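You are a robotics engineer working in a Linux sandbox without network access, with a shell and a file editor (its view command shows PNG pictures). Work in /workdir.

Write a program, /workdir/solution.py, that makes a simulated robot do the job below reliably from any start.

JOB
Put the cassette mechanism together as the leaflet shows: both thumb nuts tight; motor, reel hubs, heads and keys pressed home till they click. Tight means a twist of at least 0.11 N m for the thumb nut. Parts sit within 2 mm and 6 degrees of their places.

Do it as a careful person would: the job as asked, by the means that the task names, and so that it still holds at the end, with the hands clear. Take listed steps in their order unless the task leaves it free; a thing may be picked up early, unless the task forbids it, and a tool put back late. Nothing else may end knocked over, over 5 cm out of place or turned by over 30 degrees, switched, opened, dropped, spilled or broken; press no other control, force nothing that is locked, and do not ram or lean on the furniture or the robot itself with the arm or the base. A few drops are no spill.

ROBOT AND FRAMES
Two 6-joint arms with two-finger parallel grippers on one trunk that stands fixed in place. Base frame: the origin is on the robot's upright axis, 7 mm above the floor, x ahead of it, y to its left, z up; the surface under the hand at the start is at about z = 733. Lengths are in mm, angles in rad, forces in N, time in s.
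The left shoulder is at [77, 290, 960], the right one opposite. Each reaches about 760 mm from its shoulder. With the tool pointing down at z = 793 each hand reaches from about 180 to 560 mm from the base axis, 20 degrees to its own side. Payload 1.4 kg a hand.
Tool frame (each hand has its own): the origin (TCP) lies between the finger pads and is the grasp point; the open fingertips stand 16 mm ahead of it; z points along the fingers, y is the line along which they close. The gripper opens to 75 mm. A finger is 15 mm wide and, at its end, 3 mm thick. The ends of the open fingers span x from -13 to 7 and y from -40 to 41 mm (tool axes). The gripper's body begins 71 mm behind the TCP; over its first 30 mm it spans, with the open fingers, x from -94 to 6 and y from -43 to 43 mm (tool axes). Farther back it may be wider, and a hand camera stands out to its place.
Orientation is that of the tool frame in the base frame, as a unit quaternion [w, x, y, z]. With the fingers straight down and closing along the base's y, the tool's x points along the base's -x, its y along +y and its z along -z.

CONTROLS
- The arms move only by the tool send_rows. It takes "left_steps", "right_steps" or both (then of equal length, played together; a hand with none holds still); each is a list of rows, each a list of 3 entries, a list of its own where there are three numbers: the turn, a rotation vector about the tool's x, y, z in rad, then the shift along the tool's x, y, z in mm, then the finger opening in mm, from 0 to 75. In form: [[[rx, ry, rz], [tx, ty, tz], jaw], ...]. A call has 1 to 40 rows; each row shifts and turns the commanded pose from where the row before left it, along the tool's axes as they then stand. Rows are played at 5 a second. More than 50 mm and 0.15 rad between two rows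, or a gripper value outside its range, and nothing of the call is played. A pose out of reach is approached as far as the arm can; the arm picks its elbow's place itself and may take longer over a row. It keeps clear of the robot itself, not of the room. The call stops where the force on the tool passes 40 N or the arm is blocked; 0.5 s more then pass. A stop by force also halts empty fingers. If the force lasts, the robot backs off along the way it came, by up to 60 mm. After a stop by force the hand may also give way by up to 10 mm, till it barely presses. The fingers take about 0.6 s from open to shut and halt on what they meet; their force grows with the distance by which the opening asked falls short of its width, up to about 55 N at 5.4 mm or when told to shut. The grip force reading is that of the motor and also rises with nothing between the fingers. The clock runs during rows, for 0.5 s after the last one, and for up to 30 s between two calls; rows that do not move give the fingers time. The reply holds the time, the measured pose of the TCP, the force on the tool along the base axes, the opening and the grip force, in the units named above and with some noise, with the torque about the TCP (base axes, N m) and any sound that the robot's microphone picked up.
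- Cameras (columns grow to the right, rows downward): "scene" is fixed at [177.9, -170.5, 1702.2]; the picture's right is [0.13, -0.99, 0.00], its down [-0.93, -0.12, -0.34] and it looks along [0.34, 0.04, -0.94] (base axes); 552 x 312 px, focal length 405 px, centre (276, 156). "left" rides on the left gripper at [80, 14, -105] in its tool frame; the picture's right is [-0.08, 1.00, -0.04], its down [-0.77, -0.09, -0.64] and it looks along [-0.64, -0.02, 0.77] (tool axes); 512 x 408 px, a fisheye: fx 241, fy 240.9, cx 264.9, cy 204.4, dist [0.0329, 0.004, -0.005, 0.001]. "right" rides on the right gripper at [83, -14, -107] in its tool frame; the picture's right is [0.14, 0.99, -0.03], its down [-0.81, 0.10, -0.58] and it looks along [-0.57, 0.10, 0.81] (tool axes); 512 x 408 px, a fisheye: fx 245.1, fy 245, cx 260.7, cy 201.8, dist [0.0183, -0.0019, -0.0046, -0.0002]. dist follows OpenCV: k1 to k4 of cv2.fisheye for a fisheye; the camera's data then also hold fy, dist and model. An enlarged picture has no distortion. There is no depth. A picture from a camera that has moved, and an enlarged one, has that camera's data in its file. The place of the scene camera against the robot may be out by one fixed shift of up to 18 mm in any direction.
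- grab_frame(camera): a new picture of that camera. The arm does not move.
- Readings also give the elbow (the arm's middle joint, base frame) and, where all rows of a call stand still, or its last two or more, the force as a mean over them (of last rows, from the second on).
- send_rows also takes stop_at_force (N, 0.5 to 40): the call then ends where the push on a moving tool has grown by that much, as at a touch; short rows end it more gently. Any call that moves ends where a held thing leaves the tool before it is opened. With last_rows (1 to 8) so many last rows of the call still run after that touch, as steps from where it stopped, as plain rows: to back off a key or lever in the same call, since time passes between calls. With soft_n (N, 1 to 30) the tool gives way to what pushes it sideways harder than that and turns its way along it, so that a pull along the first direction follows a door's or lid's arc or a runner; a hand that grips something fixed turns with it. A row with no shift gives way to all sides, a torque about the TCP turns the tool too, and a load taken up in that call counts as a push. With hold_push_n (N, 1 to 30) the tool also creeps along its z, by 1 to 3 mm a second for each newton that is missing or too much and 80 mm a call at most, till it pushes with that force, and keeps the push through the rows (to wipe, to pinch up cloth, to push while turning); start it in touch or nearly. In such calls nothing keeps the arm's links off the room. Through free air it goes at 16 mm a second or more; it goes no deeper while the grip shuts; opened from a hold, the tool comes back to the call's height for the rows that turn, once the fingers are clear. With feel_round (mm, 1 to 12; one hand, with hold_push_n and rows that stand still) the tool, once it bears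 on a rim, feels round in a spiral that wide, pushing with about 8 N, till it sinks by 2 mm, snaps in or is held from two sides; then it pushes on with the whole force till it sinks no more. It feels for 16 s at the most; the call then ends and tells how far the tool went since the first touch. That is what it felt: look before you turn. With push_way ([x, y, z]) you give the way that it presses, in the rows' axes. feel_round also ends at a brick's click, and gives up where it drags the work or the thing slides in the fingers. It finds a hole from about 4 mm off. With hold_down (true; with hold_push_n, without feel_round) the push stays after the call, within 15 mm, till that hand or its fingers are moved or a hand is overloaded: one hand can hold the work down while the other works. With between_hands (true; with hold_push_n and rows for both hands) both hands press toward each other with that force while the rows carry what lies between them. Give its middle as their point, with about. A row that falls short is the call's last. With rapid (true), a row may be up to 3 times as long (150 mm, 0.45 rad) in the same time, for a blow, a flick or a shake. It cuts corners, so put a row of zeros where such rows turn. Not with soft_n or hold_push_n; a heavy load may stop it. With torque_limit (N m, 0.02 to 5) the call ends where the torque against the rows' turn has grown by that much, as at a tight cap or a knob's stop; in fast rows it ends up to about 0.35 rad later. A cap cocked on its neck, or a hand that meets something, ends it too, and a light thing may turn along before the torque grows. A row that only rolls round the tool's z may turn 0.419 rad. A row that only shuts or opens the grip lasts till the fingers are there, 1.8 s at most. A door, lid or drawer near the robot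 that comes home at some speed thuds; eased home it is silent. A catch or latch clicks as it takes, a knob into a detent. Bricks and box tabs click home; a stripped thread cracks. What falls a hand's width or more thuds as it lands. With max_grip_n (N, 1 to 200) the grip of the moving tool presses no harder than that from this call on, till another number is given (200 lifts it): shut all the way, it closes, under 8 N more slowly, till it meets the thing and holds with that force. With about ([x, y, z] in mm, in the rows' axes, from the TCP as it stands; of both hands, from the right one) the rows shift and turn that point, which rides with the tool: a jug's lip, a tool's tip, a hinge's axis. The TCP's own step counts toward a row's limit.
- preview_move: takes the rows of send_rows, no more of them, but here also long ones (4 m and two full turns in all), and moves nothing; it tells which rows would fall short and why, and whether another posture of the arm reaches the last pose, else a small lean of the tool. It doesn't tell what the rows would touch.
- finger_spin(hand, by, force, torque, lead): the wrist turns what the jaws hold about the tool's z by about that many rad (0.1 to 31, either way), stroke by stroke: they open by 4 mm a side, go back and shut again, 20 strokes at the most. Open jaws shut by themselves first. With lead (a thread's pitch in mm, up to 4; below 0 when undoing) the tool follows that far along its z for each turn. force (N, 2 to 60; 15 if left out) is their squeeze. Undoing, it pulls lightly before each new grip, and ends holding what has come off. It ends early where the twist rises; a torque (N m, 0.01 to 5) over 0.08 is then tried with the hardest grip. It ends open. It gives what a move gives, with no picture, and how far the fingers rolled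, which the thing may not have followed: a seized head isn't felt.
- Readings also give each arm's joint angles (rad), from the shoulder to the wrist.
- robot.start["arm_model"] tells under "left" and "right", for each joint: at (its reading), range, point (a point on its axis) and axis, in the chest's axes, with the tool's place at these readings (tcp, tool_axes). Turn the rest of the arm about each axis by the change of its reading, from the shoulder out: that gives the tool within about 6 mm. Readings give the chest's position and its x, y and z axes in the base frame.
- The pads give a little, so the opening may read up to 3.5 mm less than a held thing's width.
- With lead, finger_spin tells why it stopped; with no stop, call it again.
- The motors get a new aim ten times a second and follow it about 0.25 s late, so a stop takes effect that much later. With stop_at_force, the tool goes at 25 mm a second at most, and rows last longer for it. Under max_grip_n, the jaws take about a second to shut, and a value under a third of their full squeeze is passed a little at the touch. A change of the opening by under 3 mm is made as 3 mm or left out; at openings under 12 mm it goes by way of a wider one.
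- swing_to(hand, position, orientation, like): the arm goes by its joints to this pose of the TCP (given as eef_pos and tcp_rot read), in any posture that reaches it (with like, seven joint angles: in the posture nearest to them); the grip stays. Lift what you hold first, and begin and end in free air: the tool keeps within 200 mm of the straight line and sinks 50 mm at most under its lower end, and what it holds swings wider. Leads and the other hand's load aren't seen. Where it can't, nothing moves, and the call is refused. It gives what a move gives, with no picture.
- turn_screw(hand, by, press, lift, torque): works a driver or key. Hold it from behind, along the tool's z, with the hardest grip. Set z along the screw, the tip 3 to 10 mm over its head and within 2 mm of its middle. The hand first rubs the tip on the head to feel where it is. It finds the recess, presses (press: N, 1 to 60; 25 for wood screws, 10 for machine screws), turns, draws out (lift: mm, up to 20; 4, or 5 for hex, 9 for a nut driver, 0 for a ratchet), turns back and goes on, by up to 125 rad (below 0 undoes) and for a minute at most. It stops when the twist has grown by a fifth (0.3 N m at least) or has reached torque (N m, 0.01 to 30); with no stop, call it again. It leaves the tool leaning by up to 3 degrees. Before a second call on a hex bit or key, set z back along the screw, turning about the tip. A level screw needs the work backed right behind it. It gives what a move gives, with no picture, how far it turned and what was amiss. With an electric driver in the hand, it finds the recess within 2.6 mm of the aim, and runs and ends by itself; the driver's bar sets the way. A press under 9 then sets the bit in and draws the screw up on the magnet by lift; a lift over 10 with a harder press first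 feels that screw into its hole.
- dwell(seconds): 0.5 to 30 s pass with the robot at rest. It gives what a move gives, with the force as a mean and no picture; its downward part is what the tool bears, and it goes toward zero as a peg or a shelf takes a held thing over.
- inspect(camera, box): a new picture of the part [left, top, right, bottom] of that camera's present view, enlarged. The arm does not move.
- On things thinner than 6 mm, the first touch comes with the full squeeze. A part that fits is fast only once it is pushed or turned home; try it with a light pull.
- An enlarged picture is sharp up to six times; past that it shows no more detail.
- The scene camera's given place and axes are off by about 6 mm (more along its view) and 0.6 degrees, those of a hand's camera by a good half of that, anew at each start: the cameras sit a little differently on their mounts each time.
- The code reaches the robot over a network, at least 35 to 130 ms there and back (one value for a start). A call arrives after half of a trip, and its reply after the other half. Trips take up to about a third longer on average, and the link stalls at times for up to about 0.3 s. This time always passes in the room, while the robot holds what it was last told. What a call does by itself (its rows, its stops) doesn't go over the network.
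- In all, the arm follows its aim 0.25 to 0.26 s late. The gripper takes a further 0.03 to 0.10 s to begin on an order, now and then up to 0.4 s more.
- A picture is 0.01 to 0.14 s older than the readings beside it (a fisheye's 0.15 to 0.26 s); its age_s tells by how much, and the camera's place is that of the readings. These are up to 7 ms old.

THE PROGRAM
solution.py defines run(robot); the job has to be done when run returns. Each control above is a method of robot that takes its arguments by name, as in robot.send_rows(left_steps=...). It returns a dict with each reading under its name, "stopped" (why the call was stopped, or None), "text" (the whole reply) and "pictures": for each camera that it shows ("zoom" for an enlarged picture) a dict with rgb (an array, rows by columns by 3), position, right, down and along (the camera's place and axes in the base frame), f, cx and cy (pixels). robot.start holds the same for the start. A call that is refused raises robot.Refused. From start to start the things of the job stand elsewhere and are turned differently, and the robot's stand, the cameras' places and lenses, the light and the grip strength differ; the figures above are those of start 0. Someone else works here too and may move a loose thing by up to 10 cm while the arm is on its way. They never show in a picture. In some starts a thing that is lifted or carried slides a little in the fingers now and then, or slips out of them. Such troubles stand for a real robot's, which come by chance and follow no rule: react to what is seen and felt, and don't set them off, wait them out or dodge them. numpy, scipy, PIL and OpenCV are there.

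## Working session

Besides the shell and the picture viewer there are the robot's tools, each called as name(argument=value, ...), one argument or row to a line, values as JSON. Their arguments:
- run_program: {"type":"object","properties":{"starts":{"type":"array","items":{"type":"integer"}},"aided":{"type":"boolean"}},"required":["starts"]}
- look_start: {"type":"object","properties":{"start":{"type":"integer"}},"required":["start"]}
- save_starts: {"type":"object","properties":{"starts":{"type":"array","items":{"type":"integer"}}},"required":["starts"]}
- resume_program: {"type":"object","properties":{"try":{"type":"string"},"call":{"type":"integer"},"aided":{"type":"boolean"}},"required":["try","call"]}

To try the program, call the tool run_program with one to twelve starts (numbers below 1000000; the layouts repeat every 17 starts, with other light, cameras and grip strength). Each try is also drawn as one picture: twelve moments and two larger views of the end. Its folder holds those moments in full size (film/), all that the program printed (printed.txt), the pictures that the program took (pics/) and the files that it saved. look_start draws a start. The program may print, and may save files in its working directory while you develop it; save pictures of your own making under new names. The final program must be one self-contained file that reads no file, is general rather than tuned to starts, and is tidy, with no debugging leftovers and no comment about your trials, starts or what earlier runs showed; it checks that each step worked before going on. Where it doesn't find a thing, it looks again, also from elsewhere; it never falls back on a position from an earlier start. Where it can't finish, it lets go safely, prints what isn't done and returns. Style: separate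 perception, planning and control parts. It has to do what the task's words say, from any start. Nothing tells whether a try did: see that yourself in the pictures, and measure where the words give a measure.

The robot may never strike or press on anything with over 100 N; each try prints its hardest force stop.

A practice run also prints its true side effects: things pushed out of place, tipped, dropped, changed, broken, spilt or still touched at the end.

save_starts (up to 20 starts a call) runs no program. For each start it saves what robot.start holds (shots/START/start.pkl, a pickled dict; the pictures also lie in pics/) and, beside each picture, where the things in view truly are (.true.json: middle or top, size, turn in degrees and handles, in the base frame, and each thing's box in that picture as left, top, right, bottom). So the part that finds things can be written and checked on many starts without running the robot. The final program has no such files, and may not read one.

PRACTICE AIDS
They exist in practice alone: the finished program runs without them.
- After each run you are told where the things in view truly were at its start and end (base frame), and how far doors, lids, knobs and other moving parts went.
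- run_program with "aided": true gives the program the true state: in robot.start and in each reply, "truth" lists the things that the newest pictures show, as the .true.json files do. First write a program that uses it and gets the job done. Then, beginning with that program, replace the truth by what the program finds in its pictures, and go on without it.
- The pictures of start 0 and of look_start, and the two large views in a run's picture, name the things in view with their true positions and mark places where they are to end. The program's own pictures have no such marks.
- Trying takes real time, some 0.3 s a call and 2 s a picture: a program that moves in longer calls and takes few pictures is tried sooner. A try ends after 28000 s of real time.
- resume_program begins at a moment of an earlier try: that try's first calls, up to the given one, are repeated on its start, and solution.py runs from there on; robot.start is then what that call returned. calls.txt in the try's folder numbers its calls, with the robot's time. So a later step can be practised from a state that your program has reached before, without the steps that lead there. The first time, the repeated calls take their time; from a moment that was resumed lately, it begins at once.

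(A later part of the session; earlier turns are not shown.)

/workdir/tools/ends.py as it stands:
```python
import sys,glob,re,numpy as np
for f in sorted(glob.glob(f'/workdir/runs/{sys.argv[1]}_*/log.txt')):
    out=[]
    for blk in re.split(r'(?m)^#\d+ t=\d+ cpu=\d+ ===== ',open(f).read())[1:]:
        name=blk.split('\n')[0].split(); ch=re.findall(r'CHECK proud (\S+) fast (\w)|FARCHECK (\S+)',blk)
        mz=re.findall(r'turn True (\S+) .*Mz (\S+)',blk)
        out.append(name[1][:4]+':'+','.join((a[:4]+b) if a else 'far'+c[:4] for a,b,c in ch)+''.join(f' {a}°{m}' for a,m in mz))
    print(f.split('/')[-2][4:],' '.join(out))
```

```bash
cd /workdir && cat src/s85*.py
```

```text
# =====================================================================================
# CONTROL: handling a part
# =====================================================================================


class Handling:
    """One hand's work on one part: taking it, and setting it down, putting it in its seat or making it fast."""

    # Where to aim after taps that missed a seat: toward the camera and across, in parts of the seat's slack.
    AIMS = 0.8 * np.array([(0, 0), (0, 0), (-1, 0), (1, 0), (-2, 0), (2, 0), (0, 1), (0, -1), (0, 0)])
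    GENTLE_PRESS, FULL_PRESS = 18, 26  # N
    NUT_TORQUE = 0.19  # N m; well over the twist that is asked for, as the reading is coarse

    def __init__(self, station, part, carry):
        self.station, self.bench, self.part, self.carry = station, station.bench, part, carry
        self.arm, self.camera = station.arms[carry.hand], station.cameras[carry.hand]
        self.grasp, self.taken_at, self.goal = carry.grasp, None, None
        self.chassis = self.bench.frame  # as this hand's camera last saw it

    # ---- looking

    def _close_view(self):
        part, radius = self.part, self.part.kind.model.radius + 9
        things = [(model, shift(0, 0, -2.5 * (model.radius > 24)) @ frame)  # what it may lie on mustn't hide it
                  for model, frame in self.bench.things(part, sure=True)]
        return self.camera.view(part.middle, radius).among(things, part.middle, radius)

    def _see_lying(self, within=np.inf):
        view = self._close_view()
        seen = refind_lying(view, self.part.kind, self.part.frame)
        if seen.support < 0.5 or np.linalg.norm((seen.frame - self.part.frame)[:3, 3]) > within:
            raise Unseen(f"the {self.part.kind.name} isn't where it was")
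        self.part.frame = seen.frame
        return view

    def _see_held(self):
        part, tool = self.part, self.arm.tool
        if not -4 < self.arm.width - self.carry.width < 2.5:
            raise Setback(f"the {part.kind.name} isn't in the fingers as it should be")
        part.frame = tool @ inv(self.grasp)
        view = self._close_view()
        seen = refind_held(view, part.kind, part.frame, tool)
        if seen.support < 0.45:
            raise Unseen(f"the {part.kind.name} can't be made out in the fingers")
        part.frame, self.grasp = seen.frame, inv(seen.frame) @ tool
        return view

    def _see_seat(self, close, place):
        """Where the part of a close view is, in the frame of its place on the chassis."""
        part = self.part
        views = [close, self.camera.view(apply(self.camera.frame, 100 * Lookouts.BEST_SIGHT) + 0.4 * (part.middle - close.eye), 100)]
        fitted = [(other.kind.plain, self.chassis @ inv(self.bench.frame) @ other.frame, 1.0)
                  for other in self.bench.parts if other.seat and other is not part]
        for view in views:
            view.screens = view.screens[:2] + fitted + [(part.kind.plain, part.frame, 1.0)]
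        seen = refind_chassis(*views, self.bench.chassis, self.chassis)
        if seen.support < 0.45:
            raise Unseen("the chassis can't be made out")
        self.chassis = seen.frame
        return inv(self.chassis @ place) @ part.frame

    def _see_in_touch(self, place):
        """Where the held part is, in the frame of its place, while a load bends the arm off its readings."""
        off, unloaded = shift(EZ) @ self._reckon(place), self.chassis
        with contextlib.suppress(Unseen):
            off = self._see_seat(self._see_held(), place)
        self.chassis = unloaded
        return off

    def _reckon(self, place):
        """Where the held part is, in the frame of its place, going by the arm's readings."""
        return inv(self.chassis @ place) @ self.arm.tool @ inv(self.grasp)

    # ---- taking and letting go

    def _come_down(self, tool, held=None):
        arm, self.goal = self.arm, tool
        self.station.travel(arm.hand, arm.joints_for(shift(0, 0, 18) @ tool), held)
        arm.descend(tool, 15, 0.8, 10)

    def _headroom(self):
        """How far over the grasp the fingers are clear of the part."""
        part = self.part
        return apply(part.frame, part.kind.plain.corners)[:, 2].max() + 10 - fingertip_height(part.frame @ self.grasp, self.carry.opening)

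    def _miss(self):
        """How far the tool is off the grasp, along its axes."""
        return step_between(self.part.frame @ self.grasp, self.arm.tool)[3:]

    def hover(self):
        """Go over the part and look at it; tell how far it lies beside where the plan has it."""
        self.arm.opening, planned = self.carry.opening, self.part.frame
        self._come_down(shift(0, 0, self._headroom()) @ planned @ self.grasp)
        self._see_lying()
        return np.linalg.norm(((self.part.frame - planned) @ self.grasp)[:2, 3])

    def straddle(self):
        """Bring the open fingers down round the part."""
        arm, part, blocked = self.arm, self.part, 0
        for attempt in range(8):
            tool, leeway = part.frame @ self.grasp, np.array([1, 1.8, 1]) * (1 + 0.15 * attempt)
            blocked += not arm.descend(tool, self._headroom())
            if blocked == 3:
                break
            if attempt % 2 or np.linalg.norm(self._miss() / leeway) < 1.5:
                self._see_lying(within=8)
                if np.linalg.norm(self._miss() / leeway) < 1:
                    return
        if part.seat or not self._could_pinch():
            raise Setback(f"the fingers didn't get round the {part.kind.name}")

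    def _could_pinch(self):
        """Whether the fingers, though short of the grasp, are seen to be far enough round the part."""
        self._see_lying(within=8)
        cost, one, other = np.ravel(Pinches(self.part.kind).rate((inv(self.part.frame) @ self.arm.tool)[None]))
        return cost < 0.7 * Pinches.POOR and 2 * max(one, -other) < self.arm.width + 0.5

    def grip(self):
        arm = self.arm
        self.taken_at = arm.tool
        if self.carry.grounded:
            arm.sink(3)
            arm.set_fingers(self.carry.width + 1.5)  # a finger that slides off an edge gets deeper
        arm.set_fingers(0)
        self.grasp = inv(self.part.frame) @ arm.tool @ shift(-self._miss() * EY)

    def lift(self):
        self.arm.rise(self._headroom())
        self._see_held()

    def set_down(self, tool):
        """Lower the part to the surface under a frame of the tool, and let it go there."""
        arm, part = self.arm, self.part
        floor = self.station.room(part).under(part.kind, tool @ inv(self.grasp))

        def height(tool):
            return min(part.kind.foot(tool @ inv(self.grasp)), fingertip_height(tool, arm.width)) - floor

        self._come_down(shift(0, 0, 6 - height(tool)) @ tool, part)
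        arm.sink(height(arm.tool) + 4)
        self.let_go()

    def set_aside(self):
        """Set the part down on the bare board, the same way up as it lay; if there is no room, where it lay."""
        part = self.part
        part.frame = self.arm.tool @ inv(self.grasp)
        tool = plan_setting_aside(self.station.room(part), self.arm.hand, part.kind, self.taken_at @ inv(self.grasp),
                                  self.grasp, self.carry.width)
        self.set_down(self.taken_at if tool is None else tool)

    def let_go(self):
        """Open the fingers and rise; a part that isn't in its seat is taken to come to rest on what lies below."""
        arm, part = self.arm, self.part
        arm.relax()
        part.frame = arm.tool @ inv(self.grasp)
        if part.seat:
            place = self._nearest_place()
            part.frame = self.chassis @ shift(0, 0, max(self._reckon(place)[2, 3], 0)) @ place
        else:
            down = max(part.kind.rests, key=lambda down: -part.frame[2, :3] @ down)
            frame = turn(swing(part.frame[:3, :3] @ down, -EZ), part.middle) @ part.frame
            part.frame = shift(0, 0, self.station.room(part).under(part.kind, frame) - part.kind.foot(frame)) @ frame
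            part.doubt()
        opening = max(self.carry.width, arm.width + 2) + TIGHT_GAP
        rims = [2 * grip.flange for grip in part.kind.grips if 0 < 2 * grip.flange < opening + 6]  # a fingertip may catch on these
        arm.set_fingers(max([opening] + [rim + TIGHT_GAP for rim in rims]))
        try:
            arm.rise(30)
        except Halted:  # the call ends early if a finger has brushed the part
            arm.rise(20)

    def break_off(self, on_the_spot):
        """Get the hand free after a setback; a loose part that it holds is set aside, or down on the spot."""
        arm = self.arm
        if arm.opening:
            arm.rise(30)
        elif self.part.seat or arm.width < 1.5:
            self.let_go()
        elif on_the_spot:
            self.set_down(arm.tool)
        else:
            arm.relax()
            arm.rise(30)
            self.set_aside()

    # ---- seating

    def _best_place(self, seat):
        """The part's frame on the chassis, turned the way that suits the hand."""
        places = shift(seat.place) @ self.part.kind.twins
        room = self.station.room(self.part)
        costs = np.min([room.pose_costs(self.arm.hand, shift(0, 0, proud) @ self.bench.frame @ places @ self.grasp,
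                                        self.carry.width) + 2 * proud for proud in range(5)], 0)
        if not np.isfinite(costs.min()):
            raise Setback(f"the {self.part.kind.name} can't be fitted as it is held")
        return places[costs.argmin()]

    def _nearest_place(self):
        """The part's frame on the chassis, turned most nearly as the part is."""
        part = self.part
        return min(shift(part.seat.place) @ part.kind.twins, key=lambda twin: np.abs(self.chassis @ twin - part.frame)[:3, :3].max())

    def insert(self, seat):
        """Put the held part in its seat, press it home if it clicks, and let it go."""
        part, height = self.part, None
        try:
            height = self._enter(seat, self._best_place(seat))
        finally:
            part.seat = seat if part.fast or height is not None else None
        if part.kind.hold != "click":
            self.arm.rise(-2 * self.arm.TRAIL - height - 2 * (part.kind.hold == "loose"))
        self.let_go()

    def _enter(self, seat, place):
        """Tap the part on its seat till it slips in; tell how far it then has to go."""
        arm, taps, blocked = self.arm, 0, 0
        self._come_down(self.chassis @ shift(0, 0, seat.depth + 7) @ place @ self.grasp, self.part)
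        self._see_seat(self._see_held(), place)
        sight = rot(heading(apply(inv(self.chassis), self.camera.frame[:3, 3]) - seat.place) * EZ)
        for attempt in range(36):
            aimed = shift(sight[:, :2] @ self.AIMS[taps] * seat.slack) @ place
            tool = self.chassis @ shift(0, 0, seat.depth + 1.2) @ aimed @ self.grasp
            if not arm.descend(tool, 10):
                blocked += 1
                if blocked == 4:
                    break
                arm.rise(12)
                self._see_seat(self._see_held(), place)
                continue
            leeway = seat.slack * (0.55 + 0.02 * attempt)
            if aside(self.part.kind, self._reckon(aimed)) > leeway:
                continue
            if (taps or seat.slack < 1.3) and aside(self.part.kind, self._see_seat(self._see_held(), aimed)) > 1.2 * leeway:
                continue
            height = self._tap(seat, place)
            if height is not None:
                return height
            taps += 1
            if taps == len(self.AIMS):
                break
        raise Setback(f"the {self.part.kind.name} didn't find its seat")

    def _tap(self, seat, place):
        """Bear down on the seat; tell how far the part has yet to go, or None if it didn't slip in.
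        A leaning tool is lowered only just to the touch, or it would skid."""
        arm, kind = self.arm, self.part.kind
        beyond = np.interp(angle_between(arm.tool[:3, 2], -EZ) / DEG, (20, 45), (5.8, 1.2))
        arm.sink(max(self._reckon(place)[2, 3] - seat.depth, 0) + beyond)
        if self._reckon(place)[2, 3] > seat.depth - 4:
            self.wiggle(2 if kind.large else 5, 0.2)
        if kind.hold == "click":
            return self._press_in(seat, place)
        off = self._see_in_touch(place)
        return off[2, 3] if aside(kind, off) < 4.5 and off[2, 3] < seat.depth - 3.5 else None

    def _press_in(self, seat, place):
        """Press a part that bears on its seat till it clicks: gently while it is on the rim, fully once it has entered."""
        part, force = self.part, 0
        while not part.fast:
            off = self._see_in_touch(place)
            height, beside = off[2, 3], aside(part.kind, off)
            if force == self.FULL_PRESS:
                return height if beside < 3.5 and height < 0.55 * seat.depth else None
            if beside < 4.5 and height < seat.depth - 1.5:
                force = self.FULL_PRESS
            elif beside < 2.8 and not force:
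                force = self.GENTLE_PRESS
                self.wiggle(10, 0.3)
            else:
                return None
            self.press(force)
        return 0.0

    def wiggle(self, force, slant):
        """Press down and a little to all sides in turn, so that the part slides down its lead-in."""
        arm = self.arm
        point, rest = (arm.tool @ inv(self.grasp))[:3, 3], arm.joints
        round_about = [(slant * np.cos(angle), slant * np.sin(angle), -1) for angle in np.arange(6) * np.pi / 3]
        arm.go([rest + arm.pushing(point, force * np.array(way)) for way in [-0.7 * EZ, -EZ, *round_about, -EZ, -0.4 * EZ]])

    def press(self, most):
        """Press the held part down, harder and harder, till it clicks or the most force (N) is reached."""
        arm, force = self.arm, 2
        point, rest = (arm.tool @ inv(self.grasp))[:3, 3], arm.joints
        while not self.part.fast and force < most and np.linalg.norm(arm.force) < 33:
            force += 4
            arm.follow([rest + arm.pushing(point, share * force * -EZ) for share in (0.9, 1)])
        arm.follow([rest + arm.pushing(point, force / 2 * -EZ), arm.joints])

    def tighten(self, stroke):
        """Turn the straddled nut stroke by stroke, till it has stood against the torque twice running."""
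        arm, part = self.arm, self.part
        axis, start, stands = part.frame[:3, 3], part.frame @ self.grasp, 0
        lowest = start[2, 3] - np.clip((apply(inv(self.chassis), axis) - part.seat.place)[2] - 1, 0, 4)

        def arc(first, last, pace, push=0.0):
            angles = np.linspace(first, last, 2 + int(abs(last - first) / pace))[1:]
            return arm.joints_for(np.array([shift(0, 0, -push) @ turn(-angle * EZ, axis) @ start for angle in angles]))

        for count in range(int(10 * 2 * np.pi / stroke)):
            arm.set_fingers(0)
            postures = arc(0, min(stroke, 1), 0.07) if stands else arc(0, stroke, 0.14, arm.TRAIL + 2 if count < 3 else 1.5)
            stands = stands + 1 if arm.turn_against(postures, self.NUT_TORQUE) else 0
            turned = -rotvec(arm.tool @ inv(start))[2]
            arm.relax()
            arm.set_fingers(self.carry.opening)
            part.fast = stands == 2
            if part.fast:
                break
            start[2, 3] = max(start[2, 3] - NUT_PITCH * turned / (2 * np.pi), lowest)
            arm.go(arc(turned, 0, 0.14))
            arm.trim(start, 0.3)
            for _ in range(4):
                if np.linalg.norm(step_between(start, arm.tool)[3:] / (2, 3, 2)) < 1:
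                    break
                arm.descend(start, 5)
        arm.rise(30)

    def check(self):
        """Look how far the part, now let go, stands proud of its place; None if it isn't seen in its seat."""
        part, place, proud = self.part, self._nearest_place(), None
        with contextlib.suppress(Setback):
            view = self._see_lying()
            self._see_seat(view, place)
            self.bench.slide(self.chassis, 0.3)
            proud = standing(view, part.kind, part.frame, self.chassis @ place, 3)
        part.frame = self.bench.frame @ place
        return proud
```

run_program(
  starts=[153,156,159,168,154,157],
  aided=true,
)

```text
start 153: the program ran to its end; ended at 1873 s after 922 calls; force stops 0; side effects: none; picture: runs/042_start153/film.png
truly, at the start (base frame, mm): flywheel middle [533.0, 22.0, 748.0], turned -99.0 degrees; idler gear middle [393.0, -320.0, 748.0], turned -163.0 degrees; cam gear middle [615.0, 214.0, 748.0], turned -29.0 degrees; reel gear middle [399.0, 223.0, 748.0], turned -168.0 degrees; reel gear middle [608.0, 130.0, 748.0], turned -8.0 degrees; deck plate middle [415.0, 109.0, 755.0], turned 91.0 degrees; pinch roller middle [493.0, -437.0, 747.0], turned -122.0 degrees; drive motor middle [344.0, 61.0, 750.0], turned -54.0 degrees; thumb nut middle [428.0, -25.0, 747.0], turned 99.0 degrees; reel hub middle [659.0, -117.0, 739.0], turned -130.0 degrees; thumb nut middle [398.0, -389.0, 747.0], turned 2.0 degrees; reel hub middle [473.0, -471.0, 740.0], turned -107.0 degrees; play head middle [624.0, -77.0, 747.0], turned -178.0 degrees; erase head middle [588.0, -223.0, 746.0], turned -142.0 degrees; record key cap middle [387.0, -249.0, 748.0], turned 7.0 degrees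; wind key cap middle [502.0, -300.0, 748.0], turned -79.0 degrees
truly, at the end (base frame, mm): flywheel middle [528.0, -165.0, 755.0], turned -98.0 degrees; idler gear middle [546.0, -134.0, 755.0], turned -159.0 degrees; cam gear middle [528.0, -51.0, 755.0], turned -35.0 degrees; reel gear middle [555.0, -109.0, 755.0], turned 165.0 degrees; reel gear middle [554.0, -69.0, 755.0], turned -12.0 degrees; deck plate middle [550.0, -86.0, 767.0], turned -89.0 degrees; pinch roller middle [506.0, -119.0, 761.0], turned -120.0 degrees; drive motor middle [575.0, -175.0, 762.0], turned -127.0 degrees; thumb nut middle [560.0, -37.0, 769.0], turned 62.0 degrees; reel hub middle [555.0, -109.0, 771.0], turned -13.0 degrees; thumb nut middle [570.0, -136.0, 769.0], turned -35.0 degrees; reel hub middle [554.0, -69.0, 771.0], turned -88.0 degrees; play head middle [506.0, -91.0, 759.0], turned -89.0 degrees; erase head middle [505.0, -63.0, 759.0], turned -91.0 degrees; record key cap middle [473.0, -48.0, 758.0], turned 91.0 degrees; wind key cap middle [474.0, -75.0, 758.0], turned -89.0 degrees
play head: the play head isn't where it was; trying again
play head: the play head isn't where it was; trying again
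#922 t=1873 cpu=359 END

start 156: the program ran to its end; ended at 2068 s after 895 calls; force stops 0; side effects: none; picture: runs/042_start156/film.png
truly, at the start (base frame, mm): flywheel middle [426.0, 77.0, 745.0], turned -76.0 degrees; idler gear middle [326.0, 203.0, 741.0], turned 140.0 degrees; cam gear middle [438.0, 200.0, 737.0], turned -157.0 degrees; reel gear middle [408.0, 22.0, 745.0], turned -90.0 degrees; reel gear middle [528.0, 110.0, 745.0], turned -93.0 degrees; deck plate middle [311.0, 86.0, 753.0], turned 73.0 degrees; pinch roller middle [178.0, -142.0, 737.0], turned -94.0 degrees; drive motor middle [267.0, -122.0, 753.0], turned -158.0 degrees; thumb nut middle [356.0, -36.0, 745.0], turned -104.0 degrees; reel hub middle [234.0, -499.0, 738.0], turned 31.0 degrees; thumb nut middle [281.0, -513.0, 736.0], turned 161.0 degrees; play head middle [214.0, -190.0, 745.0], turned 167.0 degrees; erase head middle [197.0, -488.0, 735.0], turned -35.0 degrees; record key cap middle [207.0, -408.0, 746.0], turned 115.0 degrees; wind key cap middle [401.0, -306.0, 746.0], turned -49.0 degrees; play key cap middle [403.0, -374.0, 746.0], turned -145.0 degrees
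truly, at the end (base frame, mm): flywheel middle [347.0, -213.0, 753.0], turned -31.0 degrees; idler gear middle [373.0, -188.0, 753.0], turned -72.0 degrees; cam gear middle [377.0, -103.0, 753.0], turned -164.0 degrees; reel gear middle [387.0, -166.0, 753.0], turned -129.0 degrees; reel gear middle [396.0, -127.0, 753.0], turned 27.0 degrees; deck plate middle [388.0, -142.0, 764.0], turned -103.0 degrees; pinch roller middle [178.0, -142.0, 737.0], turned -94.0 degrees; drive motor middle [391.0, -234.0, 760.0], turned 101.0 degrees; thumb nut middle [411.0, -98.0, 767.0], turned -158.0 degrees; reel hub middle [396.0, -127.0, 769.0], turned 167.0 degrees; thumb nut middle [396.0, -195.0, 767.0], turned 159.0 degrees; reel hub middle [387.0, -166.0, 769.0], turned -24.0 degrees; play head middle [345.0, -135.0, 758.0], turned -105.0 degrees; erase head middle [351.0, -109.0, 758.0], turned -104.0 degrees; record key cap middle [206.0, -408.0, 746.0], turned 115.0 degrees; wind key cap middle [400.0, -306.0, 746.0], turned -49.0 degrees
pinch roller: the right arm was stopped: out of reach; trying again
pinch roller: the left arm was stopped: out of reach; trying again
pinch roller: the right arm was stopped: out of reach; trying again
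pinch roller: the left arm was stopped: out of reach; trying again
pinch roller: the left arm was stopped: out of reach; trying again
if NF[0]>MAXFAIL or s.mishaps>=7 or s.searches>2: raise RuntimeError('too many setbacks')
RuntimeError: too many setbacks
#895 t=2068 cpu=555 END

start 159: the program ran to its end; ended at 2247 s after 1080 calls; force stops 0; side effects: none; picture: runs/042_start159/film.png
truly, at the start (base frame, mm): flywheel middle [410.0, 357.0, 759.0], turned -14.0 degrees; idler gear middle [586.0, 84.0, 762.0], turned -175.0 degrees; cam gear middle [348.0, 46.0, 762.0], turned 35.0 degrees; reel gear middle [437.0, 179.0, 762.0], turned -33.0 degrees; reel gear middle [487.0, 352.0, 762.0], turned -121.0 degrees; deck plate middle [339.0, 205.0, 770.0], turned 173.0 degrees; pinch roller middle [407.0, -102.0, 761.0], turned 10.0 degrees; drive motor middle [550.0, 362.0, 765.0], turned -21.0 degrees; thumb nut middle [503.0, -139.0, 762.0], turned 157.0 degrees; reel hub middle [586.0, -230.0, 763.0], turned -14.0 degrees; thumb nut middle [335.0, 304.0, 762.0], turned 158.0 degrees; reel hub middle [366.0, -164.0, 763.0], turned -62.0 degrees; play head middle [650.0, -332.0, 756.0], turned -43.0 degrees; erase head middle [598.0, -43.0, 761.0], turned -48.0 degrees; record key cap middle [596.0, -282.0, 763.0], turned 153.0 degrees; wind key cap middle [402.0, -295.0, 763.0], turned 137.0 degrees
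truly, at the end (base frame, mm): flywheel middle [505.0, -55.0, 770.0], turned -35.0 degrees; cam gear middle [483.0, 60.0, 770.0], turned 85.0 degrees; reel gear middle [512.0, 47.0, 770.0], turned -35.0 degrees; reel gear middle [521.0, 7.0, 770.0], turned -4.0 degrees; deck plate middle [511.0, 28.0, 782.0], turned -77.0 degrees; pinch roller middle [474.0, -13.0, 777.0], turned 10.0 degrees; drive motor middle [555.0, -56.0, 778.0], turned -70.0 degrees; thumb nut middle [512.0, 81.0, 785.0], turned 95.0 degrees; reel hub middle [512.0, 47.0, 786.0], turned 15.0 degrees; thumb nut middle [542.0, -17.0, 785.0], turned 63.0 degrees; reel hub middle [521.0, 7.0, 786.0], turned -2.0 degrees; play head middle [468.0, 15.0, 775.0], turned -77.0 degrees; erase head middle [461.0, 43.0, 774.0], turned -75.0 degrees; record key cap middle [426.0, 51.0, 773.0], turned -77.0 degrees; wind key cap middle [432.0, 25.0, 773.0], turned -77.0 degrees; play key cap middle [438.0, -1.0, 773.0], turned -77.0 degrees
flywheel: the left arm was stopped: stopped in row 5 (left hand): the held thing left the tool; the commanded pose is now the measured one; trying aga
#1080 t=2247 cpu=464 END

start 168: the program ran to its end; ended at 2131 s after 1062 calls; force stops 0; side effects: none; picture: runs/042_start168/film.png
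truly, at the start (base frame, mm): flywheel middle [525.0, 347.0, 757.0], turned -142.0 degrees; idler gear middle [522.0, 77.0, 760.0], turned -154.0 degrees; cam gear middle [490.0, 251.0, 760.0], turned 177.0 degrees; reel gear middle [434.0, 301.0, 760.0], turned 103.0 degrees; reel gear middle [372.0, 340.0, 760.0], turned 60.0 degrees; deck plate middle [303.0, 220.0, 768.0], turned 106.0 degrees; pinch roller middle [518.0, -345.0, 750.0], turned 17.0 degrees; drive motor middle [527.0, 200.0, 768.0], turned 69.0 degrees; thumb nut middle [398.0, -327.0, 759.0], turned -70.0 degrees; reel hub middle [375.0, -260.0, 761.0], turned 121.0 degrees; thumb nut middle [339.0, -74.0, 759.0], turned 165.0 degrees; reel hub middle [606.0, -253.0, 751.0], turned -45.0 degrees; play head middle [570.0, 5.0, 751.0], turned 159.0 degrees; erase head middle [556.0, -327.0, 758.0], turned -76.0 degrees; record key cap middle [544.0, -150.0, 760.0], turned 120.0 degrees; wind key cap middle [330.0, -21.0, 760.0], turned 64.0 degrees
truly, at the end (base frame, mm): flywheel middle [443.0, -51.0, 768.0], turned 168.0 degrees; idler gear middle [458.0, -19.0, 768.0], turned -152.0 degrees; cam gear middle [432.0, 65.0, 768.0], turned -141.0 degrees; reel gear middle [460.0, 49.0, 768.0], turned 69.0 degrees; reel gear middle [465.0, 8.0, 768.0], turned 72.0 degrees; deck plate middle [458.0, 31.0, 780.0], turned -83.0 degrees; pinch roller middle [417.0, -7.0, 774.0], turned 105.0 degrees; drive motor middle [493.0, -56.0, 775.0], turned 44.0 degrees; thumb nut middle [463.0, 83.0, 782.0], turned 32.0 degrees; reel hub middle [460.0, 49.0, 784.0], turned -85.0 degrees; thumb nut middle [484.0, -17.0, 782.0], turned 179.0 degrees; reel hub middle [465.0, 8.0, 784.0], turned -53.0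 degrees; play head middle [413.0, 22.0, 772.0], turned -83.0 degrees; erase head middle [409.0, 50.0, 773.0], turned -85.0 degrees; record key cap middle [375.0, 61.0, 771.0], turned -83.0 degrees; wind key cap middle [378.0, 35.0, 771.0], turned -83.0 degrees
#1062 t=2131 cpu=309 END

start 154: the program ran to its end; ended at 1911 s after 980 calls; force stops 0; side effects: none; picture: runs/042_start154/film.png
truly, at the start (base frame, mm): flywheel middle [563.0, 264.0, 751.0], turned 54.0 degrees; idler gear middle [306.0, -59.0, 760.0], turned 56.0 degrees; cam gear middle [432.0, 110.0, 760.0], turned -47.0 degrees; reel gear middle [464.0, 198.0, 760.0], turned -90.0 degrees; reel gear middle [341.0, 250.0, 760.0], turned -73.0 degrees; deck plate middle [334.0, 138.0, 767.0], turned 91.0 degrees; pinch roller middle [420.0, -382.0, 759.0], turned 83.0 degrees; drive motor middle [240.0, -17.0, 759.0], turned 71.0 degrees; thumb nut middle [255.0, -310.0, 759.0], turned 0.0 degrees; reel hub middle [364.0, 29.0, 760.0], turned 28.0 degrees; thumb nut middle [292.0, -288.0, 759.0], turned 166.0 degrees; reel hub middle [544.0, -173.0, 752.0], turned -22.0 degrees; play head middle [321.0, 3.0, 759.0], turned -162.0 degrees; erase head middle [357.0, -269.0, 758.0], turned -109.0 degrees; record key cap middle [256.0, -426.0, 758.0], turned -63.0 degrees; play key cap middle [506.0, -467.0, 751.0], turned 113.0 degrees
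truly, at the end (base frame, mm): flywheel middle [408.0, -150.0, 771.0], turned 21.0 degrees; idler gear middle [429.0, -121.0, 769.0], turned 86.0 degrees; cam gear middle [418.0, -35.0, 770.0], turned -25.0 degrees; reel gear middle [440.0, -96.0, 769.0], turned 47.0 degrees; reel gear middle [442.0, -56.0, 769.0], turned -50.0 degrees; deck plate middle [437.0, -73.0, 781.0], turned -92.0 degrees; pinch roller middle [391.0, -102.0, 777.0], turned 94.0 degrees; drive motor middle [456.0, -163.0, 776.0], turned 39.0 degrees; thumb nut middle [454.0, -124.0, 783.0], turned -10.0 degrees; reel hub middle [442.0, -56.0, 785.0], turned -1.0 degrees; thumb nut middle [451.0, -23.0, 783.0], turned -167.0 degrees; reel hub middle [440.0, -96.0, 785.0], turned -3.0 degrees; play head middle [392.0, -74.0, 775.0], turned -95.0 degrees; erase head middle [393.0, -46.0, 775.0], turned -95.0 degrees; record key cap middle [362.0, -29.0, 776.0], turned 87.0 degrees; play key cap middle [361.0, -55.0, 776.0], turned -93.0 degrees
#980 t=1911 cpu=215 END

start 157: the program ran to its end; ended at 2042 s after 999 calls; force stops 0; side effects: none; picture: runs/042_start157/film.png
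truly, at the start (base frame, mm): flywheel middle [455.0, 347.0, 746.0], turned -111.0 degrees; idler gear middle [528.0, 337.0, 737.0], turned 86.0 degrees; cam gear middle [496.0, 148.0, 746.0], turned -112.0 degrees; reel gear middle [537.0, 28.0, 746.0], turned 172.0 degrees; reel gear middle [344.0, 332.0, 746.0], turned 49.0 degrees; deck plate middle [303.0, 221.0, 754.0], turned 86.0 degrees; pinch roller middle [340.0, -228.0, 745.0], turned -15.0 degrees; drive motor middle [237.0, 112.0, 749.0], turned -72.0 degrees; thumb nut middle [390.0, 126.0, 745.0], turned 115.0 degrees; reel hub middle [531.0, -220.0, 747.0], turned 93.0 degrees; thumb nut middle [337.0, -98.0, 745.0], turned -107.0 degrees; reel hub middle [467.0, -259.0, 747.0], turned 68.0 degrees; play head middle [601.0, -189.0, 736.0], turned -134.0 degrees; erase head middle [322.0, 43.0, 744.0], turned -167.0 degrees; record key cap middle [490.0, -177.0, 746.0], turned 133.0 degrees; wind key cap middle [334.0, -160.0, 746.0], turned 166.0 degrees
truly, at the end (base frame, mm): flywheel middle [445.0, -64.0, 754.0], turned 17.0 degrees; idler gear middle [461.0, -30.0, 754.0], turned 73.0 degrees; cam gear middle [434.0, 56.0, 754.0], turned -109.0 degrees; reel gear middle [468.0, -3.0, 754.0], turned -49.0 degrees; reel gear middle [462.0, 39.0, 754.0], turned -86.0 degrees; deck plate middle [460.0, 21.0, 766.0], turned -82.0 degrees; pinch roller middle [418.0, -18.0, 761.0], turned 8.0 degrees; drive motor middle [497.0, -69.0, 762.0], turned 134.0 degrees; thumb nut middle [466.0, 74.0, 769.0], turned -61.0 degrees; reel hub middle [462.0, 39.0, 771.0], turned 108.0 degrees; thumb nut middle [487.0, -29.0, 769.0], turned -163.0 degrees; reel hub middle [468.0, -3.0, 771.0], turned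 68.0 degrees; play head middle [414.0, 11.0, 758.0], turned -81.0 degrees; erase head middle [410.0, 41.0, 758.0], turned -83.0 degrees; record key cap middle [375.0, 52.0, 757.0], turned -83.0 degrees; wind key cap middle [378.0, 25.0, 757.0], turned -82.0 degrees
play head: the right arm was stopped: stopped in row 3 (right hand): the held thing left the tool; the commanded pose is now the measured one; trying 
wind key: the wind key isn't where it was; trying again
#999 t=2042 cpu=282 END
```

```bash
cd /workdir && python3 tools/ends.py 042 | cut -c1-260; cat tools/lg.sh; grep -n "=====" runs/042_start156/log.txt | tail -2; awk '/===== 13/,0' runs/042_start156/log.txt | cut -c1-330 | head -60
```

```text
start153 reel:0.18F reel:0.38F idle:0.31F cam:0.76F moto:1.3T flyw:6.02F,0.41F deck:-0.6F thum:2.64F,-0.4T 62°0.04 7°-0.06 thum:3.0F,0.36T 102°-0.07 14°-0.07 reel:4.73T reel:-0.5T eras:0.22T play:-0.3T pinc:1.22F stop:0.04T play:-0.1T wind:0.44T reco:-0.2T
start154 reel:0.36F reel:1.46F idle:1.38F cam:0.09F moto:1.12T flyw:0.55F deck:0.31F thum:3.97F,-0.0T 92°0.0 2°0.03 thum:3.79F,-0.2T 84°-0.05 4°0.0 reel:-0.1T reel:-0.3T eras:0.12T play:-0.0T pinc:-0.0F stop:-0.0T wind:1.81F,-1.1T play:-0.7T reco:-0.6T
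start156 reel:1.31F reel:0.37F idle:0.82F cam:-0.3F moto:2.16T flyw:1.06F deck:-0.2F thum:5.26F,-0.2T 65°-0.03 18°-0.03 thum:4.29F,-0.9T 85°-0.03 3°-0.01 reel:-0.9T reel:0.2T eras:0.84T play:0.73T pinc:
start157 reel:0.57F reel:0.31F idle:-0.1F cam:2.58F,0.46F moto:2.02T flyw:5.22F,0.07F deck:-1.8F thum:5.58F,0.5T 10°0.01 2°-0.06 thum:5.19F,-1.3T 164°-0.01 1°-0.06 reel:0.5T reel:0.12T eras:0.34T play:0.15T pinc:0.11F stop:-0.6T play:0.12T wind:0.11T reco:-0.1
start159 reel:0.57F reel:1.45F idle:0.48F cam:0.12F moto:1.03T flyw:3.88F,-0.8F deck:-1.2F thum:4.01F,0.27T 163°-0.06 2°-0.01 thum:4.96F,-0.6T 12°-0.02 2°-0.08 reel:-1.5T reel:-1.2T eras:NoneF,far1.35,-0.2T play:0.33T pinc:-0.2F stop:-1.0T play:-0.5T wind:0.02
start168 reel:0.51F reel:0.6F idle:-0.0F cam:-0.1F moto:0.31T flyw:4.21F,0.59F deck:1.24F thum:3.97F,-0.6T 55°-0.02 2°0.02 thum:1.49F,-0.9T 50°-0.05 7°0.1 reel:NoneT reel:-1.5T eras:0.81T play:0.53T pinc:-0.7F stop:0.0T play:-0.3T wind:-0.6T reco:0.41T
#!/bin/bash
# lg.sh run start : log after the survey, compacted
sed -n '/=====\|resumed/,$p' /workdir/runs/$1_start$2/log.txt | sed 's/np.float64//g; s/np.float32//g; s/array//g; s/ t=[0-9]* cpu=[0-9]*//; s/  */ /g; s/\[ /[/g' | grep -v '^ *File\|\^\^\|~~' | cut -c1-190
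588:#849 t=1737 cpu=311 ===== 13 pinch roller
682:    say('=====',k,s.seat.kind); old(s); save(s.station,ORDER,f'seat{k}')
#849 t=1737 cpu=311 ===== 13 pinch roller
#849 t=1737 cpu=331 PLAN pinch roller [ 183.28 -142.03  737.89] ('right', np.float64(13.0), np.float64(17.5), 'cost', np.float64(122.7), 'tilt', -26, (array([ 347., -421.,  761.]), 23))
#849 t=1737 cpu=336 FETCH ('right', np.float32(16.2), np.float64(2.5), True, array([33.,  2., 31.]))
   #850 REPLY None ["right hand out of reach, approached as far as the arm can: row 14 (row 14: the arm would meet the robot's body; short by 9.0 mm and 0.087 rad)"]
pinch roller: the right arm was stopped: out of reach; trying again
   #852 REPLY stopped in row 2 (right hand): the arm was blocked (arm near the robot's body); the commanded pose is now the measured one ["stopped in row 2 (right hand): the arm was blocked (arm near the robot's body); the commanded pose is now the measured one"]
pinch roller: the right arm was stopped: stopped in row 2 (right hand): the arm was blocked (arm near the robot's body); the commanded pose is now the measured one; trying again
#854 t=1773 cpu=336 tile 9
#855 t=1773 cpu=338   spot [ 178. -137.  743.] pinch roller 0.83 up [-1.   -0.02  0.01] (array([-0.03,  1.42,  0.93]), 90)
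#855 t=1773 cpu=359 PLAN pinch roller [ 183.06 -140.98  737.89] ('left', np.float64(13.0), np.float64(17.5), 'cost', np.float64(123.0), 'tilt', -23, (array([372., 136., 761.]), 23))
#855 t=1773 cpu=363 FETCH ('left', np.float32(13.0), np.float64(1.8), False, array([-3., -4., 33.]))
   #857 REPLY None ["left hand out of reach, approached as far as the arm can: row 22 (row 22: the arm would meet the robot's body; short by 6.0 mm and 0.0 rad)"]
pinch roller: the left arm was stopped: out of reach; trying again
   #858 REPLY None ["left hand out of reach, approached as far as the arm can: row 1 (row 1: the arm would meet the robot's body; short by 4.0 mm and 0.0 rad)"]
   #859 REPLY None ["left hand out of reach, approached as far as the arm can: row 1 (row 1: the arm would meet the robot's body; short by 5.0 mm and 0.0 rad)"]
   #860 REPLY None ["left hand out of reach, approached as far as the arm can: row 1 (row 1: the arm would meet the robot's body; short by 6.0 mm and 0.0 rad)"]
   #861 REPLY None ["left hand out of reach, approached as far as the arm can: row 1 (row 1: the arm would meet the robot's body; short by 5.0 mm and 0.0 rad)"]
   #862 REPLY None ["left hand out of reach, approached as far as the arm can: row 1 (row 1: the arm would meet the robot's body; short by 5.0 mm and 0.0 rad)"]
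#864 t=1817 cpu=366   spot [ 178. -141.  738.] pinch roller 0.61 up [-0.82 -0.57  0.1 ] (array([-1.57, -0.4 ,  1.37]), 90)
#867 t=1829 cpu=368   spot [ 178. -141.  738.] pinch roller 0.81 up [-1.   -0.05  0.01] (array([-0.64, -0.91,  0.86]), 90)
#867 t=1829 cpu=392 PLAN pinch roller [ 182.46 -143.28  737.82] ('right', np.float64(13.0), np.float64(23.0), 'cost', np.float64(125.5), 'tilt', -26, (array([ 345., -423.,  762.]), 23))
#867 t=1829 cpu=397 FETCH ('right', np.float32(12.9), np.float64(3.0), False, array([-0., -3., 33.]))
   #868 REPLY None ["right hand out of reach, approached as far as the arm can: row 10 (row 10: the arm would meet the robot's body; short by 10.0 mm and 0.122 rad)"]
pinch roller: the right arm was stopped: out of reach; trying again
#873 t=1870 cpu=399   spot [ 177. -143.  738.] pinch roller 0.96 up [-1.   -0.01  0.01] (array([-0.41,  0.45,  0.93]), 90)
#873 t=1870 cpu=421 PLAN pinch roller [ 182.69 -141.92  737.88] ('right', np.float64(13.0), np.float64(23.0), 'cost', np.float64(131.2), 'tilt', -31, (array([ 347., -421.,  762.]), 30))
#873 t=1870 cpu=426 FETCH ('right', np.float32(14.2), np.float64(4.2), False, array([-43., -10.,  32.]))
   #874 REPLY None ["right hand out of reach, approached as far as the arm can: row 7 (row 7: the arm would meet the robot's body; short by 12.0 mm and 0.122 rad)"]
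pinch roller: the right arm was stopped: out of reach; trying again
#877 t=1906 cpu=428   spot [ 178. -142.  738.] pinch roller 0.97 up [-1.    0.02  0.01] (array([-0.16,  0.92,  0.93]), 90)
#877 t=1906 cpu=449 PLAN pinch roller [ 172.74 -140.7   737.88] ('left', np.float64(13.0), np.float64(17.5), 'cost', np.float64(130.9), 'tilt', -22, (array([296., 156., 761.]), 22))
#877 t=1906 cpu=455 FETCH ('left', np.float32(15.3), np.float64(3.6), True, array([37.,  8., 34.]))
   #879 REPLY None ["left hand out of reach, approached as far as the arm can: row 21 (row 21: the arm would meet the robot's body; short by 31.0 mm and 0.07 rad)"]
pinch roller: the left arm was stopped: out of reach; trying again
#882 t=1947 cpu=457   spot [ 178. -141.  738.] pinch roller 0.69 up [ 0.93  0.37 -0.05] (array([ 1.09,  4.51, 11.94]), 90)
#882 t=1947 cpu=485 PLAN pinch roller [ 174.01 -137.02  749.19] ('right', np.float64(13.0), np.float64(23.0), 'cost', np.float64(11.4), 'tilt', -33, (array([ 339., -429.,  757.]), 45))
#882 t=1947 cpu=490 FETCH ('right', np.float32(16.4), np.float64(1.4), False, array([34., 19., 28.]))
   #884 REPLY None ["right hand out of reach, approached as far as the arm can: row 12 (row 12: the arm would meet the robot's body; short by 24.0 mm and 0.087 rad)"]
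pinch roller: the right arm was stopped: out of reach; trying again
#889 t=1993 cpu=493   spot [ 179. -137.  749.] pinch roller 0.97 up [-1.    0.07 -0.  ] (array([0.11, 0.38, 0.86]), 90)
#889 t=1993 cpu=515 PLAN pinch roller [ 173.01 -141.24  737.87] ('right', np.float64(13.0), np.float64(23.0), 'cost', np.float64(133.5), 'tilt', -25, (array([ 343., -425.,  762.]), 22))
#889 t=1993 cpu=522 FETCH ('left', np.float32(13.4), np.float64(6.7), True, array([-19., -14.,  28.]))
   #891 REPLY None ["left hand out of reach, approached as far as the arm can: row 22 (row 22: the arm would meet the robot's body; short by 16.0 mm and 0.017 rad)"]
pinch roller: the left arm was stopped: out of reach; trying again
#894 t=2036 cpu=524   spot [ 178. -142.  738.] pinch roller 0.79 up [-1.   -0.07 -0.03] (array([ 0.38, -0.34,  1.05]), 90)
#894 t=2036 cpu=549 PLAN pinch roller [ 173.3  -141.89  738.22] ('right', np.float64(13.0), np.float64(23.0), 'cost', np.float64(127.1), 'tilt', -25, (array([ 343., -425.,  761.]), 22))
#894 t=2036 cpu=555 FETCH ('left', np.float32(11.2), np.float64(7.0), True, array([-107.,  -22.,  -39.]))
   #895 REPLY None ["left hand out of reach, approached as far as the arm can: row 8 (row 8: the arm would meet the robot's body; short by 4.0 mm and 0.087 rad)"]
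pinch roller: the left arm was stopped: out of reach; trying again
#895 t=2068 cpu=555 Traceback (most recent call last):
  File "solution.py", line 2511, in complete
    self._carry(self._locate())
    ~~~~~~~~~~~^^^^^^^^^^^^^^^^
  File "solution.py", line 2682, in <lambda>
    old=getattr(cls,name); setattr(cls,name,lambda *a,**k: f(old,*a,**k))
                                                           ~^^^^^^^^^^^^
  File "solution.py", line 2812, in _
    old(s,p)
    ~~~^^^^^
  File "solution.py", line 2550, in _carry
```

View /workdir/runs/042_start154/film.png

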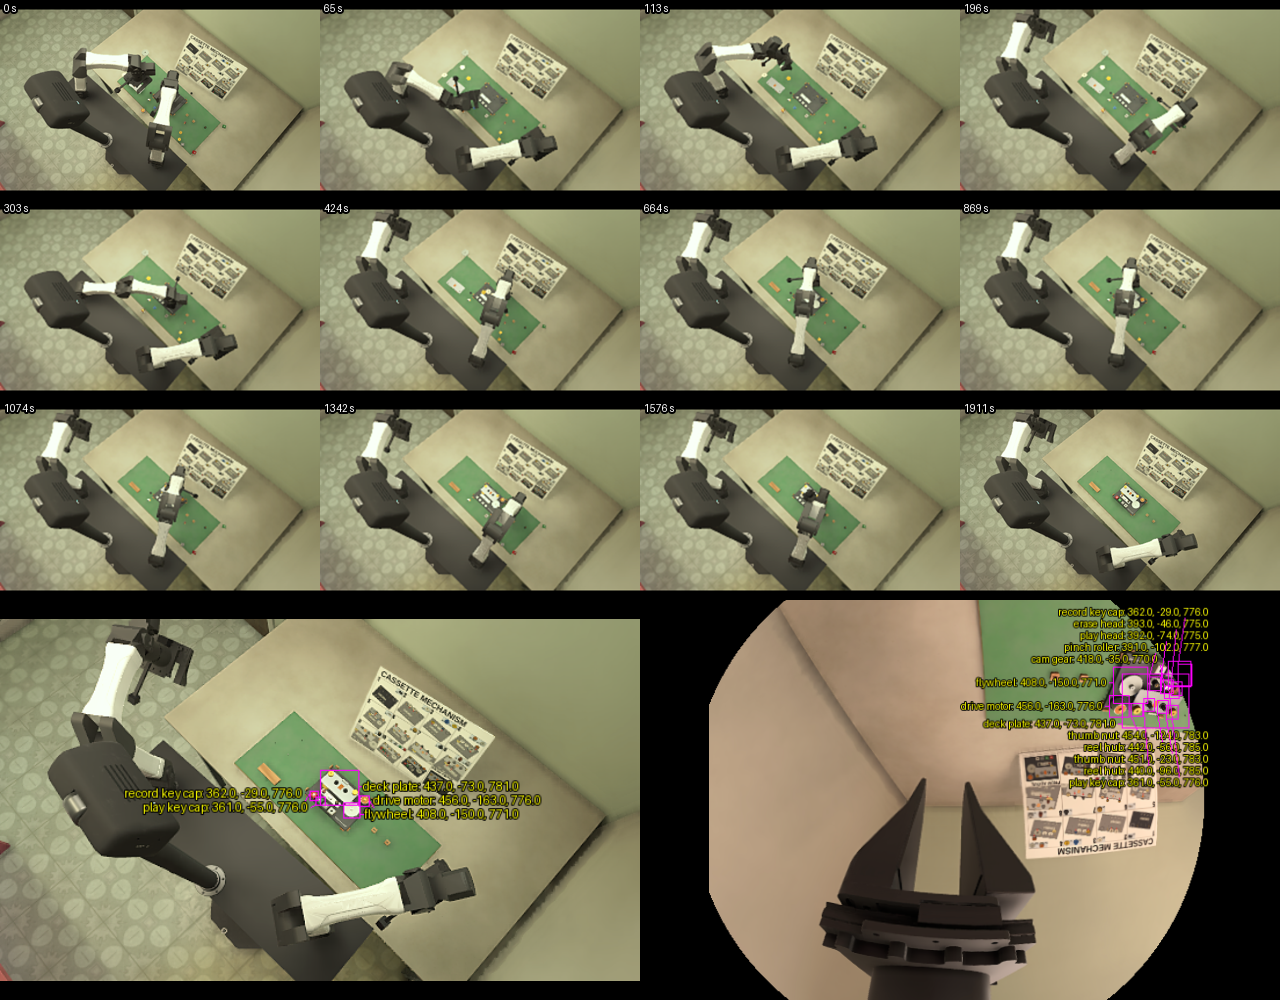

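```bash
cd /workdir && tools/lg.sh 042 154 | grep "CHECK\|=====" | cut -c1-170 | tail -24; tools/lg.sh 042 154 | awk '/===== 14/,/===== 16/' | cut -c1-150 | head -90
```

```text
#339 CHECK proud 3.97 fast False truth [[255.0, -310.0, 759.0], [456.0, -23.0, 787.0]]
#459 CHECK proud -0.08 fast True truth [[255.0, -310.0, 759.0], [456.0, -22.0, 782.0]]
#459 ===== 8 thumb nut
#484 CHECK proud 3.79 fast False truth [[457.0, -122.0, 787.0], [456.0, -22.0, 782.0]]
#593 CHECK proud -0.27 fast True truth [[457.0, -122.0, 782.0], [456.0, -22.0, 782.0]]
#593 ===== 9 reel hub
#616 CHECK proud -0.16 fast True truth [[446.0, -55.0, 783.0], [544.0, -173.0, 752.0]]
#616 ===== 10 reel hub
#645 CHECK proud -0.34 fast True truth [[446.0, -55.0, 783.0], [444.0, -95.0, 783.0]]
#645 ===== 11 erase head
#720 CHECK proud 0.12 fast True truth [[398.0, -44.0, 771.0]]
#720 ===== 12 play head
#774 CHECK proud -0.09 fast True truth [[396.0, -72.0, 771.0]]
#774 ===== 13 pinch roller
#798 CHECK proud -0.08 fast False truth [[394.0, -101.0, 774.0]]
#798 ===== 14 stop key
#823 CHECK proud -0.08 fast True truth []
#823 ===== 15 wind key
#887 CHECK proud 1.81 fast False truth []
#902 CHECK proud -1.14 fast True truth []
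#902 ===== 16 play key
#948 CHECK proud -0.78 fast True truth [[361.0, -55.0, 776.0]]
#948 ===== 17 record key
#979 CHECK proud -0.66 fast True truth [[362.0, -29.0, 776.0]]
#798 ===== 14 stop key
#798 PLAN stop key [315.01 -153.6 753.42] ('right', (18.8), (28.8), 'cost', (0.9), 'tilt', 0, None)
#801 lying 0.88 [1. 1.9 -1. ] [-0. 0. -0.]
#802 desc [0.1 -0.9 -0.2] Fz 0.3
#803 lying 0.84 [-0.1 0. 0.4] [0. -0. -0.]
#804 fingers 0 -> 18.0 [-0.5 -0.4 -0.7]
#804 nearness 0 grip 58.4
#806 held 0.9 [0.1 -0. -0.4] [-0. -0. -0.]
#810 seat 0.81 ch [1.1 0.1 -0.1] OFF [0.8 -0.38 14.99] [0.4 0.5 -0.5]
#811 desc [-1.3 -0.5 1. ] Fz 0.8
#812 desc [-0.1 0.1 -0.1] Fz 0.8
#813 sink [-0.3 0.8 -0.9] F [-0.5 -0.1 6.2]
#814 wiggle 5 [-0.2 -2.9 -1.9] F [-2.2 -1.9 0.8]
#816 seat 0.38 ch [-1.6 0.2 -0.6] OFF [0.57 -0.27 6.17] [-0.1 0.3 -0. ]
 #817 REPLY None ['heard: snap']
#817 wiggle 10 [0.6 -0.1 -5.5] F [1.3 1.1 2. ]
#820 fingers 24.5 -> 25.0 [-0. -0.1 0.3]
#822 lying 0.87 [2.1 0.2 -0.3] [-0. 0. 0.]
#823 seat 0.81 ch [-1.2 0.1 -0.5] OFF [0.87 -0.07 1.14] [0.4 0.5 -0.1]
#823 CHECK proud -0.08 fast True truth []
stop key: fitted
#823 ===== 15 wind key
#823 PLAN wind key [245.09 -345.08 753.45] ('right', (18.8), (28.8), 'cost', (2.0), 'tilt', -30, None)
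#826 lying 0.9 [0.5 -0.1 -0.8] [0. 0. -0.]
#827 desc [-1.1 1.2 -0.3] Fz 0.8
#828 desc [0.8 -0. -0. ] Fz -2.0
#829 lying 0.95 [0.5 0.4 -0. ] [-0. 0. -0.]
#830 fingers 0 -> 17.8 [-0.4 -0.2 -0.4]
#830 nearness 0 grip 58.1
#836 seat 0.83 ch [-1.1 0.2 -0.6] OFF [-1.01 -0.22 16.69] [-0.2 0. -0.3]
#837 desc [1. 0. -1.1] Fz 2.3
#838 desc [-0.1 -1.5 -0.8] Fz 0.5
#839 desc [0.9 0.3 -0.6] Fz 0.8
#840 desc [0.8 0.5 0.2] Fz 1.6
#841 desc [-0. 0.8 -0.9] Fz -1.3
#842 sink [0.3 -0.3 -0.5] F [-1.5 -1.4 4. ]
#843 wiggle 5 [0.6 -2.7 -1.1] F [0.9 1.5 1. ]
#845 seat 0.86 ch [2. 1.3 -1.5] OFF [-0.07 0.24 7.42] [-0.3 -0.3 -0.4]
#846 wiggle 10 [0.2 -1.1 -0.9] F [-1.3 2.1 4.7]
#848 push 14.0 tool [364.97 -93.28 786.93] F [0.2 2.4 12.3]
#849 push 18.0 tool [363.42 -93.04 786.09] F [-1.6 1. 15.4]
#853 seat 0.85 ch [1.8 1.8 -1. ] OFF [-0.16 0.31 6.93] [0.2 -0.5 -0.1]
#854 desc [-3.5 -1.7 3. ] Fz 4.8
#855 desc [3.1 1.5 4.2] Fz 4.1
#858 seat 0.75 ch [2.1 -4.3 4.5] OFF [1.34 -6.79 19.54] [2.4 0.8 -0.7]
#859 desc [0.4 0.4 -1.1] Fz 3.0
#861 seat 0.86 ch [-0. 0.4 0.1] OFF [0.31 -0.19 7.23] [0.2 -0.2 -0. ]
#862 sink [-0.1 0.3 -0.2] F [-1.8 -1.6 5.4]
#863 wiggle 5 [-0. -1.5 -0.8] F [-0.4 -0.9 5.2]
#865 seat 0.86 ch [1.1 -0.1 -0.5] OFF [0.15 -0.22 6.72] [0.2 0.3 -0.5]
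#866 wiggle 10 [0.7 -2. -1.2] F [0.1 -0.3 6.6]
#868 push 14.0 tool [360.37 -94.25 791.23] F [-2.2 0.5 12.9]
#869 push 18.0 tool [360.38 -94.65 790.74] F [-1.1 1. 16.9]
#873 seat 0.87 ch [1.5 0.9 0.1] OFF [0. -0.07 4.43] [1. -0.2 -0.5]
#875 push 14.0 tool [359.94 -93.63 789.61] F [1. 0.1 13.6]
#876 push 18.0 tool [360.07 -95.11 788.69] F [-2.1 0.8 18.2]
#877 push 22.0 tool [357.13 -95.93 787.03] F [0.5 0.2 22.6]
#878 push 26.0 tool [356.99 -97.5 784.35] F [0.4 2.7 22.8]
#882 seat 0.85 ch [0.9 1. -0.3] OFF [-0.3 0.27 2.88] [1.4 -1. -0.1]
#884 fingers 24.5 -> 25.0 [0.5 0.3 -0.2]
#886 lying 0.97 [-0.8 0.6 0.6] [1. 0. -1.]
#887 seat 0.85 ch [0.5 0.7 -0. ] OFF [0.13 -0.02 2.09] [-0.5 0.3 1. ]
#887 CHECK proud 1.81 fast False truth []
#887 PLAN wind key [363.53 -79.12 764.4 ] ('right', (18.8), (28.8), 'cost', (0.9), 'tilt', 0, None)
#890 lying 0.73 [0.7 3.5 -6.8] [-3. -0. -2.]
#891 desc [-0.3 0.2 -0.2] Fz 0.1
#892 lying 0.85 [0.3 -0.4 0.1] [-0. 0. 0.]
#893 fingers 0 -> 18.0 [-0. 0. -1.]
#894 wiggle 6 [0.5 -1.4 -0.8] F [0.1 0.7 5.1]
 #896 REPLY None ['heard: snap']
#899 fingers 24.5 -> 25.0 [-1.3 -1.3 -0.9]
#901 lying 0.83 [2.6 3.8 0.3] [-3. 0. -1.]
#902 seat 0.75 ch [2.2 -3.7 5.2] OFF [0.5 -0.15 0.47] [-0.2 -0.3 0.8]
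#902 CHECK proud -1.14 fast True truth []
wind key: fitted
#902 ===== 16 play key
```

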